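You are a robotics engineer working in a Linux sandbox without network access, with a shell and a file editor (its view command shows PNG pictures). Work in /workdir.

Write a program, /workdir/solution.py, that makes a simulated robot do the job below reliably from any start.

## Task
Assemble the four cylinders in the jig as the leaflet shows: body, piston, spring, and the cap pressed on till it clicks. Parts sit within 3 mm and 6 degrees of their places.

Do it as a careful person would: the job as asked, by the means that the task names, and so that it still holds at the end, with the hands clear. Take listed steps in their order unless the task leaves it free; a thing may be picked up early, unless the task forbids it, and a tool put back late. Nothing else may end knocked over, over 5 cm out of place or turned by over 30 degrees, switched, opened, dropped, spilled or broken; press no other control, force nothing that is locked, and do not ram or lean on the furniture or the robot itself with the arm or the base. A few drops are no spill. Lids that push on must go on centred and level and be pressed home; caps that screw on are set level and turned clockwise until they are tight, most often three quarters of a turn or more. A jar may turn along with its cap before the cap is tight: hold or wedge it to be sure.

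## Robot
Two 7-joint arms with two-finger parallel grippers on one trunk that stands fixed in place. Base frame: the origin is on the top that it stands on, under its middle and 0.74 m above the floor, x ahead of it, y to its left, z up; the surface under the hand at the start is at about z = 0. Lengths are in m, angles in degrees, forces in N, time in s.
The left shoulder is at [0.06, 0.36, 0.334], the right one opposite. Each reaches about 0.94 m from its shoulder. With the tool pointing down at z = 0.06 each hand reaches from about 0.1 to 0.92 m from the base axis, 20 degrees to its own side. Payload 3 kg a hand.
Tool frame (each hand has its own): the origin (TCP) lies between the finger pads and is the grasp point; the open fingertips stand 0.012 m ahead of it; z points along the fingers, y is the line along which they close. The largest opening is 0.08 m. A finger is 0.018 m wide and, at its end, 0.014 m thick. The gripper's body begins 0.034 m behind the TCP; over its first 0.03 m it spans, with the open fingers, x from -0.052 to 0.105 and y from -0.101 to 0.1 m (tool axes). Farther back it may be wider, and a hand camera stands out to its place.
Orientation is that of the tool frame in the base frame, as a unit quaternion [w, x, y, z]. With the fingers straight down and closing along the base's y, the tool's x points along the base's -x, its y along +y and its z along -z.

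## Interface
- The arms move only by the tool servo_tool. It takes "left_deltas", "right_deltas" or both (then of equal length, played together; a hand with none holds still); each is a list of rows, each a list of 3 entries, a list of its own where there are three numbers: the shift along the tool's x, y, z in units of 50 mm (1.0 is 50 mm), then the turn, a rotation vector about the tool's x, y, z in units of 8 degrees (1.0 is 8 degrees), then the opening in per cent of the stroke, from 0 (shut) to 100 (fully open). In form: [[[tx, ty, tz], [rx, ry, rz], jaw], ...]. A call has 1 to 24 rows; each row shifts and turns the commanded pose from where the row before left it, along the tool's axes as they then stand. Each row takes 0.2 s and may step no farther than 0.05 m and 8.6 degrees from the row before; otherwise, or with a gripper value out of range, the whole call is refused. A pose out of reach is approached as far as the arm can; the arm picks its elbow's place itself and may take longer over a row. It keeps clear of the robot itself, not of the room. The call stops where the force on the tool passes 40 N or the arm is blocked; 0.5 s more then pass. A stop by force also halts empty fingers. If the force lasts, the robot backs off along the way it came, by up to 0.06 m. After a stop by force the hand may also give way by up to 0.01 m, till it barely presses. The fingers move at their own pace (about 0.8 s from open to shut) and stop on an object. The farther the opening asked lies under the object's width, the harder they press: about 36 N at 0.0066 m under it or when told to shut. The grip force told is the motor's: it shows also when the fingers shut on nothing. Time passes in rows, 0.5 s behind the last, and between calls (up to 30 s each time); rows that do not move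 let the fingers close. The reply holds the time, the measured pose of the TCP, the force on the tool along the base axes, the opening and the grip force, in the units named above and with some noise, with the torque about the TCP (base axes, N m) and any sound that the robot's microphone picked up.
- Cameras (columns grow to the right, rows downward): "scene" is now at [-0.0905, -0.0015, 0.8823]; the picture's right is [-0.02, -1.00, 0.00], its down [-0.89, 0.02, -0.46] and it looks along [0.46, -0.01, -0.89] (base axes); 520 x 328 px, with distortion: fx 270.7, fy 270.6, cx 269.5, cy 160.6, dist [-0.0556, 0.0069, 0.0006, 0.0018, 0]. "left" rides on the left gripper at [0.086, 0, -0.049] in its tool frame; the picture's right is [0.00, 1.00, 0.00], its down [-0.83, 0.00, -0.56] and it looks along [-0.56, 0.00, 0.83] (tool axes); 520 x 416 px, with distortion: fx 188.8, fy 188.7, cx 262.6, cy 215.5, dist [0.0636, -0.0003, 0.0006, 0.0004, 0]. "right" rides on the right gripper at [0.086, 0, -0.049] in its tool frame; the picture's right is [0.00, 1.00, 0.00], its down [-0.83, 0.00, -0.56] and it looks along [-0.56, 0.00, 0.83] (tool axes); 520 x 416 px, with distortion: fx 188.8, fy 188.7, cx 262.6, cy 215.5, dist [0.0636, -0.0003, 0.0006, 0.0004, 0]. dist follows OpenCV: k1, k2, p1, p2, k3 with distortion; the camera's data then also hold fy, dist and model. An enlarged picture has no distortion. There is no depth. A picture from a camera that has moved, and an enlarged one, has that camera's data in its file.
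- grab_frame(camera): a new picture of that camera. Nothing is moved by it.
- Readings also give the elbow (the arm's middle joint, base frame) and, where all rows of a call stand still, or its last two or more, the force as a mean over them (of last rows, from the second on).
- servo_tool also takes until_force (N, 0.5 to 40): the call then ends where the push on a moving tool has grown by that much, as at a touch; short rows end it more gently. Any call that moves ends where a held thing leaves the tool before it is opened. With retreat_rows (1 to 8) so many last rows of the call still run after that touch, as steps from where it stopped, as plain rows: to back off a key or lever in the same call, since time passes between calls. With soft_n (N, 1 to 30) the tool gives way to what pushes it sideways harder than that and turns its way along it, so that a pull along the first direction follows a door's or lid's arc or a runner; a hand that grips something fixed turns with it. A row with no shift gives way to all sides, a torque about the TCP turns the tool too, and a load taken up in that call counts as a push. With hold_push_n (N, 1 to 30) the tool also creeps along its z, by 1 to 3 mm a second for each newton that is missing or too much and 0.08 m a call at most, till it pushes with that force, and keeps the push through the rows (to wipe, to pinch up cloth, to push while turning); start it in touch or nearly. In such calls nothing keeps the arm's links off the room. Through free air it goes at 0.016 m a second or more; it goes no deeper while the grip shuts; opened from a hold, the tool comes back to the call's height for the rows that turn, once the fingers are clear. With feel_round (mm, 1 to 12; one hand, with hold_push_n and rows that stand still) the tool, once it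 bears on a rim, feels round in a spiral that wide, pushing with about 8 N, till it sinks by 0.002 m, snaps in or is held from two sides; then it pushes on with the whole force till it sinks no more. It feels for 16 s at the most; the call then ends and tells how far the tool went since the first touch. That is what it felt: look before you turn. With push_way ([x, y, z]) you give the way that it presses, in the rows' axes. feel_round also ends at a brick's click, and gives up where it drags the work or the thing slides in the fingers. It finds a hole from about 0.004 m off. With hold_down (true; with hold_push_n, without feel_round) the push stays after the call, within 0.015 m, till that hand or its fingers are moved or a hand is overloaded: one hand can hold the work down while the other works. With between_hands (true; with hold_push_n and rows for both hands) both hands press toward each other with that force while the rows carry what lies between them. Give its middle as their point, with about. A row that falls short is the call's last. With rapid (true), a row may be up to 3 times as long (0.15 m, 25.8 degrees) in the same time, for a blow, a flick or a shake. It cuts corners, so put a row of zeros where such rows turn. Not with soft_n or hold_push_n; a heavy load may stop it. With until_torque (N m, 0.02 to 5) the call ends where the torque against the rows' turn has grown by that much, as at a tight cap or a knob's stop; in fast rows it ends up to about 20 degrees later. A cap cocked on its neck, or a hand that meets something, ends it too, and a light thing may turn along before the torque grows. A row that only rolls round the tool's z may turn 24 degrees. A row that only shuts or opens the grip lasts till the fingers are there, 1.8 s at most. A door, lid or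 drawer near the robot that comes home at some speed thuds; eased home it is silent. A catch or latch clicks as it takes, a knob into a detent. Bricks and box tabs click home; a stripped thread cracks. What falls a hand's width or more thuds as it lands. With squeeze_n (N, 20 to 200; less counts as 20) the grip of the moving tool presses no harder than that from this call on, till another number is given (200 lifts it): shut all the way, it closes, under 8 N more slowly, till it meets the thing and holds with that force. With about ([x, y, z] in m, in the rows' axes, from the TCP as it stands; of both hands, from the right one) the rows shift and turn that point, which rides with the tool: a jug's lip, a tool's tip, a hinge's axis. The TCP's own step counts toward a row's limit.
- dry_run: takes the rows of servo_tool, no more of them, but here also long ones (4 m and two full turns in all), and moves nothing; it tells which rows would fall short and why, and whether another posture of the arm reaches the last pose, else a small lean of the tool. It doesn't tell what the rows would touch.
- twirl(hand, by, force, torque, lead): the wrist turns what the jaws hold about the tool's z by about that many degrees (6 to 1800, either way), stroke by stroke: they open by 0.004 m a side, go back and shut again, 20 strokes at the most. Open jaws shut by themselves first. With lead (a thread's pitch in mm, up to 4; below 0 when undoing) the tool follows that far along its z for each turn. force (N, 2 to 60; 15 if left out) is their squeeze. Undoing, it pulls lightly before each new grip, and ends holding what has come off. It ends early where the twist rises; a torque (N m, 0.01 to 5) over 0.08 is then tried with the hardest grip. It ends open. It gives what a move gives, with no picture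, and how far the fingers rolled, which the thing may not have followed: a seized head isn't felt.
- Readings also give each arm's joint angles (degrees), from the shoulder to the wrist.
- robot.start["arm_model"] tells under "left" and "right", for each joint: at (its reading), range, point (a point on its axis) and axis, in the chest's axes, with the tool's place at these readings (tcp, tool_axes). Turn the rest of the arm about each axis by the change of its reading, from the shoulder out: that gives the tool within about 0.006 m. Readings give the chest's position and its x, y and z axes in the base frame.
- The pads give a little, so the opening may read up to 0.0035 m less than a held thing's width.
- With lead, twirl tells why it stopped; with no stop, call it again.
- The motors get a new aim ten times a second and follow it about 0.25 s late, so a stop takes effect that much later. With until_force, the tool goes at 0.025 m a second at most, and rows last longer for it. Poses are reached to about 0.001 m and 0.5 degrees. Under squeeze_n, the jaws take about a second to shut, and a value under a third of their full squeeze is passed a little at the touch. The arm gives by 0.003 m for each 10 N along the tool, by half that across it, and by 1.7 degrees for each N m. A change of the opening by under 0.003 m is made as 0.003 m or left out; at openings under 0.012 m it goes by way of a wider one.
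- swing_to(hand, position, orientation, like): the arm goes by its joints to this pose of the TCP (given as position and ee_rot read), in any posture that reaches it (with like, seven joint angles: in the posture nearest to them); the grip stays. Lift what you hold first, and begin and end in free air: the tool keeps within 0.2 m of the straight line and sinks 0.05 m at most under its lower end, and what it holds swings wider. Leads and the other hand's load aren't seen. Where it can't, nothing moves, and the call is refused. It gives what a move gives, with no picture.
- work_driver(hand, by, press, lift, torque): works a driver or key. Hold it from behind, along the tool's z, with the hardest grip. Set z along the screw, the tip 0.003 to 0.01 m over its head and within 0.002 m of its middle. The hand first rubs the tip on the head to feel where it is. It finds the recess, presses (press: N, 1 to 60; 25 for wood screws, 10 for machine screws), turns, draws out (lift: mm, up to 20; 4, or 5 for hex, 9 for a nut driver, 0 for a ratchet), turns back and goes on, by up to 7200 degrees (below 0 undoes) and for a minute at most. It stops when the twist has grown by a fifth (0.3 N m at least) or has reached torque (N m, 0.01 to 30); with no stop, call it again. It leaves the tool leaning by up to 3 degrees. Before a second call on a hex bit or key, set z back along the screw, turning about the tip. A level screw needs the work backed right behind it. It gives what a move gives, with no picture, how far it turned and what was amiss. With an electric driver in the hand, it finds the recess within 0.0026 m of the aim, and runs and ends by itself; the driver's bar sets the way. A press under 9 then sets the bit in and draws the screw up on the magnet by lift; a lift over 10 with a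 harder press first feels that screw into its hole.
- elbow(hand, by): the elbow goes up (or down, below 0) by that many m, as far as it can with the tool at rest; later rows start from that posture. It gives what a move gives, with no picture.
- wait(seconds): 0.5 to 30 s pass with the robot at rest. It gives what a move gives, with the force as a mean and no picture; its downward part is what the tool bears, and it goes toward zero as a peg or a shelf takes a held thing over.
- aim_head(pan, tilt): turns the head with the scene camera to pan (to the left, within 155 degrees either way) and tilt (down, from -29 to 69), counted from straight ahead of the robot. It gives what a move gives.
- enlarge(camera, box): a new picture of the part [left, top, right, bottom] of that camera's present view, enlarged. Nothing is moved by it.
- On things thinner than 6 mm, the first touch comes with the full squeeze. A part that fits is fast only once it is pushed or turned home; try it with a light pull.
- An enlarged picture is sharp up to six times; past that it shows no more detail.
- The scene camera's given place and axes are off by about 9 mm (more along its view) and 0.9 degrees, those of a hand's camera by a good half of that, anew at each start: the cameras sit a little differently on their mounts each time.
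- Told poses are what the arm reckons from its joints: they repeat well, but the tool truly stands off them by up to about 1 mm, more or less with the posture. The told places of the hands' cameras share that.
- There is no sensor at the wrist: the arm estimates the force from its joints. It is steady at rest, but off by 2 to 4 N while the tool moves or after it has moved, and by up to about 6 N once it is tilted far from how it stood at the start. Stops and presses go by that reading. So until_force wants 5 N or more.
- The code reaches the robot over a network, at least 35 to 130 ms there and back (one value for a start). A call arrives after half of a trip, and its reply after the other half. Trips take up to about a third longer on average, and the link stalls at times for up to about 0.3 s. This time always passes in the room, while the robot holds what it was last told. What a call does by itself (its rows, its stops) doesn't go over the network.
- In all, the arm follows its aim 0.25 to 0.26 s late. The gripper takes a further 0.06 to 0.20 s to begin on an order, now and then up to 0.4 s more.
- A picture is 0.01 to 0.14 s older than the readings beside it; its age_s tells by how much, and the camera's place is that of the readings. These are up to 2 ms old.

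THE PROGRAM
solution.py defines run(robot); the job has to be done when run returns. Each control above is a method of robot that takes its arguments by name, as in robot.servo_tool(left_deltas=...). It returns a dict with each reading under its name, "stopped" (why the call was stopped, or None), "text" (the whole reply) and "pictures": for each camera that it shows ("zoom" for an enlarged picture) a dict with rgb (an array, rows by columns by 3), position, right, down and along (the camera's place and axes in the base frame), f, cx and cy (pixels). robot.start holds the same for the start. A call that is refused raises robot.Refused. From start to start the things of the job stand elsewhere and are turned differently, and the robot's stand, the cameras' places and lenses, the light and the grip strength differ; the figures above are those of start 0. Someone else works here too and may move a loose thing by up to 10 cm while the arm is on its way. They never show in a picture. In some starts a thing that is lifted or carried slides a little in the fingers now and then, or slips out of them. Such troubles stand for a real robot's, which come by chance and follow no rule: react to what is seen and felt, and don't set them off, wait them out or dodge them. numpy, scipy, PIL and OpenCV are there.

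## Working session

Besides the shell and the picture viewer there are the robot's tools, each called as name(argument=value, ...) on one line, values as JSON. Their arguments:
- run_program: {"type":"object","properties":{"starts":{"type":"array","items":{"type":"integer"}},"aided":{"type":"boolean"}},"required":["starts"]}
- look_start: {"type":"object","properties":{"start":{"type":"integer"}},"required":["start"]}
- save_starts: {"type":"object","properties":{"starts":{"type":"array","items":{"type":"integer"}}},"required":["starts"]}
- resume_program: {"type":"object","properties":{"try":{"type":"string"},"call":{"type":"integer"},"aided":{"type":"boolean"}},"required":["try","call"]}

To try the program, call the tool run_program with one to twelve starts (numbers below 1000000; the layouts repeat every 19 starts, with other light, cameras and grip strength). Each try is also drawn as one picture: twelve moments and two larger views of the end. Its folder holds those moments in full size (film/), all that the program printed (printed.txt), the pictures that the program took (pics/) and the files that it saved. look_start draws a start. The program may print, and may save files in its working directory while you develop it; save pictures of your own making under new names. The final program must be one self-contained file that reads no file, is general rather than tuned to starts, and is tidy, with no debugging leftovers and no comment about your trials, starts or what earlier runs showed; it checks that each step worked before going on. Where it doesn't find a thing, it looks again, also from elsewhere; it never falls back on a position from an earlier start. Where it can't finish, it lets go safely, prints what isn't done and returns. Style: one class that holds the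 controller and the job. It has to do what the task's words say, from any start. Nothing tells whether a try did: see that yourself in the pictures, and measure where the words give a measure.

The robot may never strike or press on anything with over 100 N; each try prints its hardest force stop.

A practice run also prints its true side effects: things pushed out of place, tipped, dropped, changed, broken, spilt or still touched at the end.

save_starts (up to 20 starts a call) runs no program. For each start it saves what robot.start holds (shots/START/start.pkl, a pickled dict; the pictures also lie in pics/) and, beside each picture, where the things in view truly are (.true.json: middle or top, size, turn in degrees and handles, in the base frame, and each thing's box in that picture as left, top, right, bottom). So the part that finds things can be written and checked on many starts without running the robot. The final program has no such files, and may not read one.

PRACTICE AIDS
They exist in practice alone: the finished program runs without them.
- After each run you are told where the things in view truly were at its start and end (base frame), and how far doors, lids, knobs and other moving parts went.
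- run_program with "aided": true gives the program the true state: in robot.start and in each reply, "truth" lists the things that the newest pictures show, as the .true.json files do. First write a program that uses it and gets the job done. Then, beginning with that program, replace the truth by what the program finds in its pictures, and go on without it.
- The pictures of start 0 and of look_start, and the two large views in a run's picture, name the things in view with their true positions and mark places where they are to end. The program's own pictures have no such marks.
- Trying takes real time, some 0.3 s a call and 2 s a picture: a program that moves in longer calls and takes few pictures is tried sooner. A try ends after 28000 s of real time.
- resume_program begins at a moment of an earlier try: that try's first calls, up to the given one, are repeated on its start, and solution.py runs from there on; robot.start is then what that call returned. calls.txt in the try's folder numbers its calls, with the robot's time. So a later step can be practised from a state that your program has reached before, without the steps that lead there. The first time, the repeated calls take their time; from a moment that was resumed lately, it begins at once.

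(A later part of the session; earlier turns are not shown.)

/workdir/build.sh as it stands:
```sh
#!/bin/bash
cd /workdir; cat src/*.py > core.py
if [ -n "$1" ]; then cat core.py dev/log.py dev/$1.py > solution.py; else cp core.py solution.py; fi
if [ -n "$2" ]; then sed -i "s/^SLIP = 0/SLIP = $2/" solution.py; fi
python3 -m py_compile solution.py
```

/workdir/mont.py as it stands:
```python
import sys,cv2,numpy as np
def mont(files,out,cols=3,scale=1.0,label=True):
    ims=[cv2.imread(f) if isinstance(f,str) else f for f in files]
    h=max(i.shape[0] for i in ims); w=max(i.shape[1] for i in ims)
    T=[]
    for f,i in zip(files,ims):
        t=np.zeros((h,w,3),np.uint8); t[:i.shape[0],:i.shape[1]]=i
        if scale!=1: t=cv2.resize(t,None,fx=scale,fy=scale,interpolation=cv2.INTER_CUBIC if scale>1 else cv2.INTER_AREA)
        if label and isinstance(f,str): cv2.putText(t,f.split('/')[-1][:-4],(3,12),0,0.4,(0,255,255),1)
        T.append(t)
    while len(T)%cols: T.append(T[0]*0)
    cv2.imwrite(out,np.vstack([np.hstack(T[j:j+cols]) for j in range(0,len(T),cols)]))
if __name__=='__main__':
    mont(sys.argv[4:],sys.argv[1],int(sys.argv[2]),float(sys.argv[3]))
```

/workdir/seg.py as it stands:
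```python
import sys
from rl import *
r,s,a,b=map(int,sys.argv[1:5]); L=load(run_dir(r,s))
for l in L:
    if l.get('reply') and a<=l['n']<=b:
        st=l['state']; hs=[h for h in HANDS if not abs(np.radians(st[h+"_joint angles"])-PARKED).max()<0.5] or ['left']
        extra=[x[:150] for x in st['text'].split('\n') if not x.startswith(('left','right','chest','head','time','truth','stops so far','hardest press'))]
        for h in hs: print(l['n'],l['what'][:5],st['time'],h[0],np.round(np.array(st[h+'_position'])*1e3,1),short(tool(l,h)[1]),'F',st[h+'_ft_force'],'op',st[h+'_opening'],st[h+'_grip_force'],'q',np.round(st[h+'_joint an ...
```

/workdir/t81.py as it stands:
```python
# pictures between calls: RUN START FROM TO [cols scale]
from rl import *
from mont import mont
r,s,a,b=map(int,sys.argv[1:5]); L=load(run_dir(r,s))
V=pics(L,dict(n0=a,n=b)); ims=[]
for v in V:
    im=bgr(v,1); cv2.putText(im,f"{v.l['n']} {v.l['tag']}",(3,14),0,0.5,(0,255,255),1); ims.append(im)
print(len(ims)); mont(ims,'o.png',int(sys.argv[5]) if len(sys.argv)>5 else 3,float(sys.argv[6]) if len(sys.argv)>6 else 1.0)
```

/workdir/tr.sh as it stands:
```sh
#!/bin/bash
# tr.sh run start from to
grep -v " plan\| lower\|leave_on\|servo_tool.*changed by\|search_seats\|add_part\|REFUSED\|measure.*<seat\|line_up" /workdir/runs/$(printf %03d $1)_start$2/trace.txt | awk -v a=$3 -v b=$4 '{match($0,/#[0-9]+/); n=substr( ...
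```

run_program(starts=[140,141,142,143], aided=true)

```text
start 140: the program ran to its end; ended at 482 s after 282 calls; force stops 0; side effects: none; picture: runs/035_start140/film.png
truly, at the start (base frame, m): black cylinder body middle [0.368, 0.18, 0.041], turned -90.0 degrees; small silver piston middle [0.33, -0.215, 0.024], turned -84.0 degrees; red cylinder body middle [0.458, 0.327, 0.017], turned -90.0 degrees; large black piston middle [0.211, -0.227, 0.024], turned -84.0 degrees; return spring middle [0.536, 0.281, 0.007], turned -65.0 degrees; silver cylinder body middle [0.314, 0.327, 0.017], turned -90.0 degrees; large black piston middle [0.39, -0.21, 0.024], turned -84.0 degrees; black cylinder body middle [0.386, 0.327, 0.017], turned -90.0 degrees; small silver piston middle [0.271, -0.221, 0.024], turned -84.0 degrees; blue end cap middle [0.288, -0.359, 0.01], turned -91.0 degrees; blue end cap middle [0.356, -0.36, 0.01], turned -91.0 degrees; blue end cap middle [0.424, -0.362, 0.01], turned -91.0 degrees; blue end cap middle [0.492, -0.363, 0.01], turned -91.0 degrees; leaflet middle [0.634, -0.082, 0.133], turned -89.0 degrees; pressure gauge middle [0.473, 0.437, 0.027], turned -90.0 degrees; green air coupling middle [0.473, 0.493, 0.027], turned -90.0 degrees
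truly, at the end (base frame, m): black cylinder body middle [0.298, 0.082, 0.027], turned 6.0 degrees; small silver piston middle [0.33, -0.215, 0.024], turned -84.0 degrees; return spring middle [0.189, 0.199, 0.007], turned -150.0 degrees; red cylinder body middle [0.458, 0.327, 0.017], turned -90.0 degrees; large black piston middle [0.211, -0.227, 0.024], turned -84.0 degrees; return spring middle [0.536, 0.281, 0.007], turned -65.0 degrees; silver cylinder body middle [0.314, 0.327, 0.017], turned -90.0 degrees; large black piston middle [0.39, -0.21, 0.024], turned -84.0 degrees; return spring middle [0.209, 0.01, 0.007], turned -64.0 degrees; black cylinder body middle [0.386, 0.327, 0.017], turned -90.0 degrees; small silver piston middle [0.271, -0.221, 0.024], turned -84.0 degrees; blue end cap middle [0.288, -0.359, 0.01], turned -91.0 degrees; blue end cap middle [0.356, -0.36, 0.01], turned -91.0 degrees; blue end cap middle [0.48, -0.16, 0.006], turned -47.0 degrees; blue end cap middle [0.492, -0.363, 0.01], turned -91.0 degrees
Not done: cylinder 1 from the left lacks silver piston, spring, cap.
 Not done: cylinder 2 from the left lacks red body, black piston, spring, cap.
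 Not done: cylinder 3 from the left lacks silver body, black piston, spring, cap.
 Not done: cylinder 4 from the left lacks black body, silver piston, spring, cap.
stacks [1, 0, 0, 0] pressed [] calls 282 pics 83 time 482.0 bumps 0 pass_ove@125 put_down@138 pass_ove@169 put_down@182 pass_ove@213 put_down@226 pass_ove@254

start 141: the program ran to its end; ended at 455 s after 279 calls; force stops 0; side effects: none; picture: runs/035_start141/film.png
truly, at the start (base frame, m): black cylinder body middle [0.368, 0.23, 0.041], turned -90.0 degrees; small silver piston middle [0.426, -0.205, 0.024], turned -94.0 degrees; red cylinder body middle [0.431, 0.362, 0.017], turned -95.0 degrees; large black piston middle [0.307, -0.196, 0.024], turned -94.0 degrees; return spring middle [0.486, 0.268, 0.011], turned 65.0 degrees; silver cylinder body middle [0.287, 0.375, 0.017], turned -95.0 degrees; large black piston middle [0.486, -0.21, 0.024], turned -94.0 degrees; return spring middle [0.418, 0.146, 0.007], turned -122.0 degrees; black cylinder body middle [0.359, 0.369, 0.017], turned -95.0 degrees; small silver piston middle [0.367, -0.201, 0.024], turned -94.0 degrees; blue end cap middle [0.271, -0.335, 0.01], turned -101.0 degrees; blue end cap middle [0.338, -0.348, 0.01], turned -101.0 degrees; blue end cap middle [0.405, -0.361, 0.01], turned -101.0 degrees; blue end cap middle [0.471, -0.374, 0.01], turned -101.0 degrees; leaflet middle [0.642, -0.03, 0.133], turned -90.0 degrees; spring holder middle [0.421, -0.022, 0.009], turned -97.0 degrees
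truly, at the end (base frame, m): black cylinder body middle [0.298, 0.133, 0.027], turned -99.0 degrees; small silver piston middle [0.426, -0.205, 0.024], turned -94.0 degrees; return spring middle [0.181, 0.071, 0.007], turned -57.0 degrees; red cylinder body middle [0.431, 0.362, 0.017], turned -95.0 degrees; large black piston middle [0.307, -0.196, 0.024], turned -94.0 degrees; silver cylinder body middle [0.287, 0.375, 0.017], turned -95.0 degrees; large black piston middle [0.486, -0.21, 0.024], turned -94.0 degrees; return spring middle [0.418, 0.146, 0.007], turned -122.0 degrees; black cylinder body middle [0.359, 0.369, 0.017], turned -95.0 degrees; small silver piston middle [0.367, -0.201, 0.024], turned -94.0 degrees; return spring middle [0.37, -0.061, 0.007], turned -100.0 degrees; blue end cap middle [0.271, -0.335, 0.01], turned -101.0 degrees; blue end cap middle [0.338, -0.348, 0.01], turned -101.0 degrees; blue end cap middle [0.405, -0.361, 0.01], turned -101.0 degrees; blue end cap middle [0.501, -0.021, 0.006], turned 132.0 degrees
Not done: cylinder 1 from the left lacks silver piston, spring, cap.
 Not done: cylinder 2 from the left lacks red body, black piston, spring, cap.
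 Not done: cylinder 3 from the left lacks silver body, black piston, spring, cap.
 Not done: cylinder 4 from the left lacks black body, silver piston, spring, cap.
stacks [1, 0, 0, 0] pressed [] calls 279 pics 83 time 454.9 bumps 0 pass_ove@125 put_down@138 pass_ove@166 put_down@180 pass_ove@207 put_down@220 pass_ove@248

start 142: the program ran to its end; ended at 450 s after 276 calls; force stops 0; side effects: none; picture: runs/035_start142/film.png
truly, at the start (base frame, m): black cylinder body middle [0.318, 0.28, 0.041], turned -90.0 degrees; small silver piston middle [0.31, -0.155, 0.024], turned -90.0 degrees; red cylinder body middle [0.456, 0.389, 0.017], turned -91.0 degrees; large black piston middle [0.19, -0.155, 0.024], turned -90.0 degrees; return spring middle [0.301, 0.112, 0.007], turned -167.0 degrees; silver cylinder body middle [0.312, 0.391, 0.017], turned -91.0 degrees; large black piston middle [0.37, -0.154, 0.024], turned -90.0 degrees; return spring middle [0.446, 0.102, 0.007], turned 20.0 degrees; black cylinder body middle [0.384, 0.39, 0.017], turned -91.0 degrees; small silver piston middle [0.25, -0.155, 0.024], turned -90.0 degrees; blue end cap middle [0.212, -0.305, 0.01], turned -81.0 degrees; blue end cap middle [0.279, -0.294, 0.01], turned -81.0 degrees; blue end cap middle [0.347, -0.284, 0.01], turned -81.0 degrees; blue end cap middle [0.414, -0.274, 0.01], turned -81.0 degrees; leaflet middle [0.592, 0.02, 0.133], turned -90.0 degrees; pressure gauge middle [0.423, 0.537, 0.027], turned -90.0 degrees
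truly, at the end (base frame, m): black cylinder body middle [0.318, 0.28, 0.041], turned -90.0 degrees; small silver piston middle [0.31, -0.155, 0.024], turned -90.0 degrees; return spring middle [0.389, -0.056, 0.007], turned 129.0 degrees; red cylinder body middle [0.456, 0.389, 0.017], turned -91.0 degrees; large black piston middle [0.19, -0.155, 0.024], turned -90.0 degrees; return spring middle [0.301, 0.112, 0.007], turned -167.0 degrees; silver cylinder body middle [0.312, 0.391, 0.017], turned -91.0 degrees; large black piston middle [0.37, -0.154, 0.024], turned -90.0 degrees; return spring middle [0.446, 0.102, 0.007], turned 20.0 degrees; black cylinder body middle [0.458, -0.125, 0.013], turned -100.0 degrees; small silver piston middle [0.25, -0.155, 0.024], turned -90.0 degrees; return spring middle [0.13, 0.196, 0.007], turned -155.0 degrees; blue end cap middle [0.212, -0.305, 0.01], turned -81.0 degrees; blue end cap middle [0.279, -0.294, 0.01], turned -81.0 degrees; blue end cap middle [0.347, -0.284, 0.01], turned -81.0 degrees; blue end cap middle [0.44, 0.02, 0.006], turned -74.0 degrees
Traceback (most recent call last):
  File "solution.py", line 2023, in run
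    a.work()
    ~~~~~~^^
  File "solution.py", line 1869, in work
    self.assemble()
    ~~~~~~~~~~~~~^^
  File "solution.py", line 2022, in <lambda>
    if 'flip_some' in globals(): a.assemble = lambda: flip_some(a, R)
                                                      ~~~~~~~~~^^^^^^
  File "solution.py", line 2048, in flip_some
    if a.insert(hand, seat): a.leave_on(hand, seat); continue
       ~~~~~~~~^^^^^^^^^^^^
  File "solution.py", line 1993, in g
    try: out = f(*args, **kw)
               ~^^^^^^^^^^^^^
  File "solution.py", line 1743, in insert
    poses = [self.upright_over(hand, self.seats[seat].place, home + 0.002, tool_axes(yaw, righting_tilt(held)))
                                                                                          ~~~~~~~~~~~~~^^^^^^
  File "solution.py", line 878, in righting_tilt
    upright = np.degrees(np.arctan2(held.axis[0], -held.axis[2]))
                                    ^^^^^^^^^
AttributeError: 'NoneType' object has no attribute 'axis'
stacks [0, 0, 0, 0] pressed [] calls 276 pics 79 time 449.8 bumps 0 pass_ove@128 put_down@143 pass_ove@176 put_down@190 pass_ove@223 put_down@238 grip@269

start 143: the program ran to its end; ended at 526 s after 303 calls; force stops 0; side effects: none; picture: runs/035_start143/film.png
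truly, at the start (base frame, m): black cylinder body middle [0.368, 0.28, 0.041], turned -90.0 degrees; small silver piston middle [0.402, -0.134, 0.024], turned -85.0 degrees; red cylinder body middle [0.404, 0.429, 0.017], turned -84.0 degrees; large black piston middle [0.283, -0.145, 0.024], turned -85.0 degrees; silver cylinder body middle [0.261, 0.414, 0.017], turned -84.0 degrees; large black piston middle [0.462, -0.129, 0.024], turned -85.0 degrees; return spring middle [0.485, -0.067, 0.007], turned -156.0 degrees; black cylinder body middle [0.332, 0.421, 0.017], turned -84.0 degrees; small silver piston middle [0.343, -0.139, 0.024], turned -85.0 degrees; blue end cap middle [0.22, -0.279, 0.01], turned -110.0 degrees; blue end cap middle [0.284, -0.302, 0.01], turned -110.0 degrees; blue end cap middle [0.348, -0.326, 0.01], turned -110.0 degrees; blue end cap middle [0.412, -0.349, 0.01], turned -110.0 degrees; leaflet middle [0.642, 0.02, 0.133], turned -90.0 degrees; long grey tray middle [0.332, 0.421, 0.005], turned -84.0 degrees; pressure gauge middle [0.473, 0.537, 0.027], turned -90.0 degrees
truly, at the end (base frame, m): black cylinder body middle [0.368, 0.28, 0.041], turned -90.0 degrees; small silver piston middle [0.402, -0.134, 0.024], turned -85.0 degrees; return spring middle [0.208, 0.038, 0.007], turned -117.0 degrees; red cylinder body middle [0.404, 0.429, 0.017], turned -84.0 degrees; large black piston middle [0.283, -0.145, 0.024], turned -85.0 degrees; return spring middle [0.417, -0.073, 0.007], turned 0.0 degrees; silver cylinder body middle [0.261, 0.414, 0.017], turned -84.0 degrees; large black piston middle [0.462, -0.129, 0.024], turned -85.0 degrees; return spring middle [0.485, -0.067, 0.007], turned -156.0 degrees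; black cylinder body middle [0.48, 0.1, 0.013], turned -172.0 degrees; small silver piston middle [0.343, -0.139, 0.024], turned -85.0 degrees; return spring middle [0.207, -0.036, 0.007], turned -170.0 degrees; blue end cap middle [0.459, -0.241, 0.006], turned 26.0 degrees; blue end cap middle [0.284, -0.302, 0.01], turned -110.0 degrees; blue end cap middle [0.348, -0.326, 0.01], turned -110.0 degrees; blue end cap middle [0.412, -0.349, 0.01], turned -110.0 degrees
Not done: cylinder 1 from the left lacks black body, silver piston, spring, cap.
 Not done: cylinder 2 from the left lacks red body, black piston, spring, cap.
 Not done: cylinder 3 from the left lacks silver body, black piston, spring, cap.
 Not done: cylinder 4 from the left lacks black body, silver piston, spring, cap.
stacks [0, 0, 0, 0] pressed [] calls 303 pics 86 time 526.1 bumps 0 pass_ove@129 put_down@139 pass_ove@170 put_down@183 pass_ove@216 put_down@230 pass_ove@263 put_down@285
```

```bash
cd /workdir && ./tr.sh 35 142 215 280 230; echo; ./tr.sh 35 143 120 303 230; grep -h NOW runs/035_start14*/trace.txt
```

```text
#215-217 measure right -> [<black body [383, 390, 3.5] UP>] | off truth [-0.4, -0.0, -1.0] tilt 0
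#217-223 grip[ right, [383, 390, 32], R(yaw 75 tilt -10)] held <black body [5.5, -0.1, 29] ax[-0.17, 0.01, -0.98]> holds True
#223-238 pass_over[right] -> left
#238-251 put_down[left] held <black body [0.3, -0.1, 27] ax[0.0, 0.01, -1.0]> tilt 0 lean 0 at [460, -200, 34]
#257-267 examine[right, black body, [460, -198, 15]] <black body [458, -199, 24] ax[0.02, -0.04, -1.0]> | off truth [-0.0, 0.5, -0.8] tilt 180
#251-267 search_lost[black body, [460, -200, 34]] found
#267-269 measure right -> [<black body [459, -199, 24] ax[0.04, -0.02, -1.0]>] | off truth [0.7, 0.5, -0.8] tilt 180
#269-276 grip[ right, [460, -199, 14], R(yaw 14 tilt 0)] held None holds False

#120-123 measure right -> [<cap [219, -277, 2.0] UP>] | off truth [-0.2, 1.9, -2.0] tilt 0
#123-129 grip[ right, [219, -277, 21], R(yaw 30 tilt 42)] held <cap [-13, 0.0, 14] ax[0.67, -0.0, -0.74]> holds True
#129-139 pass_over[right] -> left
#139-146 put_down[left] held <cap [-0.3, -0.6, 14] ax[0.0, -0.0, -1.0]> tilt 0 lean 0 at [439, -239, 15]
#152-162 examine[right, cap, [443, -241, 15]] <cap [438, -239, 12] ax[0.02, -0.02, -1.0]> | off truth [-0.7, 1.9, 0.2] tilt 180
#146-162 search_lost[cap, [439, -239, 15]] found
#162-164 measure right -> [<cap [438, -239, 12] ax[0.01, -0.02, -1.0]>] | off truth [-0.4, 1.4, 0.2] tilt 180
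#164-170 grip[ right, [438, -239, 14], R(yaw -73 tilt 0)] held <cap [-0.3, 0.0, 2.1] ax[-0.02, -0.0, 1.0]> holds True
#170-183 pass_over[right] -> left
#183-190 put_down[left] held <cap [-0.4, 0.3, 16] ax[0.0, -0.01, -1.0]> tilt 0 lean 0 at [459, -239, 17]
#196-205 examine[right, cap, [463, -239, 15]] <cap [458, -239, -0.2] ax[0.01, 0.0, 1.0]> | off truth [-0.2, 1.9, -0.2] tilt 0
#190-205 search_lost[cap, [459, -239, 17]] found
#205-208 measure right -> [<black body [332, 422, 4.7] UP>] | off truth [0.3, 1.6, 0.2] tilt 0
#208-216 grip[ right, [332, 422, 35], R(yaw -60 tilt 30)] held <black body [-15, -0.1, 25] ax[0.5, 0.0, -0.87]> holds True
#216-230 pass_over[right] -> left
#230-239 put_down[left] held <black body [0.5, 0.4, 27] ax[-0.01, 0.01, -1.0]> tilt -1 lean 0 at [480, 20, 28]
#245-255 examine[right, black body, [477, 18, 15]] <black body [477, 19, 24] ax[-0.02, -0.02, -1.0]> | off truth [-1.5, 1.8, -1.3] tilt 180
#239-255 search_lost[black body, [480, 20, 28]] found
#255-257 measure right -> [<black body [477, 19, 24] ax[-0.01, -0.02, -1.0]>] | off truth [-1.6, 1.7, -1.3] tilt 180
#257-263 grip[ right, [477, 18, 14], R(yaw 31 tilt 0)] held <black body [-0.1, 0.3, -9.1] ax[0.02, -0.01, 1.0]> holds True
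#263-279 pass_over[right] -> left
#285-285 come_over[left, [297, 182, 32], R(yaw -120 tilt -0)] -> False
#279-285 insert[left, 0] -> False
#285-290 put_down[left] held <black body [-0.3, 0.6, 28] ax[-0.01, 0.0, -1.0]> tilt -0 lean 0 at [480, 100, 29]
#293-301 examine[left, black body, [479, 97, 15]] <black body [479, 99, -0.2] ax[-0.01, 0.01, 1.0]> | off truth [-0.4, -0.0, -0.7] tilt 0
#290-301 search_lost[black body, [480, 100, 29]] found
NOW <cap [480.6, -160.8, 11.9] ax[0.0, 0.01, -1.0]>
NOW <cap [481.0, -159.6, -0.3] ax[0.0, -0.0, 1.0]>
NOW <black body [481.1, 40.9, 23.9] ax[-0.0, -0.05, -1.0]>
NOW <cap [500.0, -0.6, 11.7] ax[-0.01, 0.0, -1.0]>
NOW <cap [499.1, -19.1, -0.8] ax[0.02, 0.01, 1.0]>
NOW <black body [500.3, 79.4, 23.8] ax[0.02, 0.01, -1.0]>
NOW <cap [439.5, 18.3, 11.7] ax[0.0, -0.02, -1.0]>
NOW <cap [438.5, 20.5, -0.0] ax[-0.0, -0.0, 1.0]>
NOW <black body [458.7, -199.0, 24.7] ax[0.02, -0.04, -1.0]>
NOW <cap [438.2, -239.0, 12.2] ax[0.02, -0.02, -1.0]>
NOW <cap [458.8, -239.2, -0.2] ax[0.01, 0.0, 1.0]>
NOW <black body [477.8, 19.0, 24.2] ax[-0.02, -0.02, -1.0]>
NOW <black body [479.7, 99.9, -0.2] ax[-0.01, 0.01, 1.0]>
```

```bash
cd /workdir && python3 seg.py 35 142 268 277 | cut -c1-190; python3 seg.py 35 143 278 287 | cut -c1-190; sed -n '/#279-28\|#28[0-5]-/p' runs/035_start143/trace.txt | cut -c1-250; python3 t81.py 35 142 265 277 3 0.8
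```

```text
268 servo 436.6 r [ 476.1 -161.   162.1] R(yaw 43 tilt 8) F [1.2, -1.4, 1.0] op 0.08 0.1 q [  8   5  18 139  -5  44 -13]
270 servo 439.0 r [ 476.2 -160.5  162. ] R(yaw 43 tilt 8) F [1.3, -1.6, 0.8] op 0.053 0.1 q [  8   5  18 139  -6  44 -13]
271 servo 440.4 r [ 460.2 -200.    52. ] R(yaw 14 tilt -0) F [0.8, -1.0, 0.8] op 0.053 0.1 q [ 11  17   9 149 -11  14  16]
272 servo 441.8 r [ 460.4 -199.6   32.2] R(yaw 14 tilt -0) F [0.0, 0.1, 0.4] op 0.053 0.0 q [ 12  21   7 148 -13  11  18]
273 servo 445.3 r [ 460.3 -199.6   14.2] R(yaw 14 tilt -0) F [-0.2, -0.8, 0.2] op 0.053 0.0 q [ 14  24   5 147 -14   9  19]
274 servo 446.9 r [ 460.2 -199.7   14.1] R(yaw 14 tilt 0) F [-0.6, -0.1, 0.4] op 0.0 18.2 q [ 13  24   6 147 -14   9  18]
275 servo 448.2 r [ 460.2 -199.7   14. ] R(yaw 14 tilt 0) F [-0.5, 0.0, 0.3] op 0.012 0.1 q [ 13  24   6 147 -14   9  18]
276 servo 449.8 r [ 460.5 -199.4   53.5] R(yaw 13 tilt -0) F [-0.3, 0.8, 1.1] op 0.012 0.1 q [ 11  17   8 149 -11  14  17]
278 swing 478.4 l [449.6  27.8 219.9] R(yaw -90 tilt -60) F [3.3, -3.7, 0.7] op 0.0389 30.3 q [  20   13    0  144  108   82 -188]
279 servo 479.6 l [449.6  27.9 219.9] R(yaw -90 tilt -60) F [3.3, -3.7, 0.6] op 0.0389 29.9 q [  20   13    0  144  108   82 -188]
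280 servo 483.2 l [449.4  27.7 220.9] R(yaw -90 tilt -60) F [1.3, -4.0, 0.3] op 0.0389 29.9 q [  20   13    0  144  108   82 -188]
282 swing 486.0 l [295.4  83.  141.5] R(yaw -109 tilt -31) F [0.5, -3.8, 1.5] op 0.0389 29.9 q [  28    2    4  151   52   60 -107]
283 swing 488.7 l [318.  106.4 149.7] R(yaw -75 tilt 8) F [1.2, -0.1, 0.4] op 0.0389 30.1 q [ 33  -8  13 158  -3  37 -27]
284 servo 490.1 l [316.9 107.3 116.3] R(yaw -75 tilt 8) F [-0.4, -0.2, 0.7] op 0.0389 29.2 q [ 32  -2  13 159  -7  31 -23]
286 servo 492.5 l [481.4 100.9  47.6] R(yaw -30 tilt -0) F [0.7, -1.7, 0.3] op 0.0389 29.8 q [ 30  24   2 137  -3  19   4]
287 servo 493.5 l [479.7  99.3  39.1] R(yaw -30 tilt -0) F [0.7, -0.5, 2.1] op 0.0389 30.4 q [ 30  25   2 137  -3  18   4]
  #279-285 t=490 cpu0.3 measure[left, [<seat [297.1, 182.6, 14.0] ax[0.0, 0.0, 1.0]>], 0.0060, -120.0000, q[80, 12, -27, 167, 62, 6, -128]] -> [<seat [297.6, 182.1, 14.0] ax[0.0, 0.0, 1.0]>]
  #285-285 t=490 cpu0.0 come_over[left, [297.3, 182.8, 32.3], R(yaw -120 tilt -0), q[80, 12, -27, 167, 62, 6, -128]] -> False
#279-285 t=490 cpu2.8 insert[left, 0] -> False
#285-290 t=499 cpu0.4 put_down[left] -> None held <black body [-0.3, 0.6, 28.3] ax[-0.01, 0.0, -1.0]> tilt -0 lean 0 at [480.6, 100.2, 29.2]
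2
```

View /workdir/o.png

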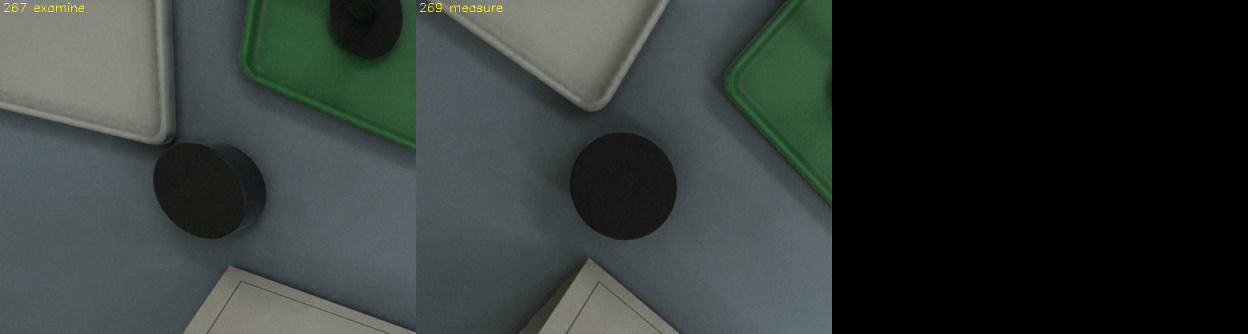

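```bash
cd /workdir && ./build.sh trace 4
```

```text
(no output)
```

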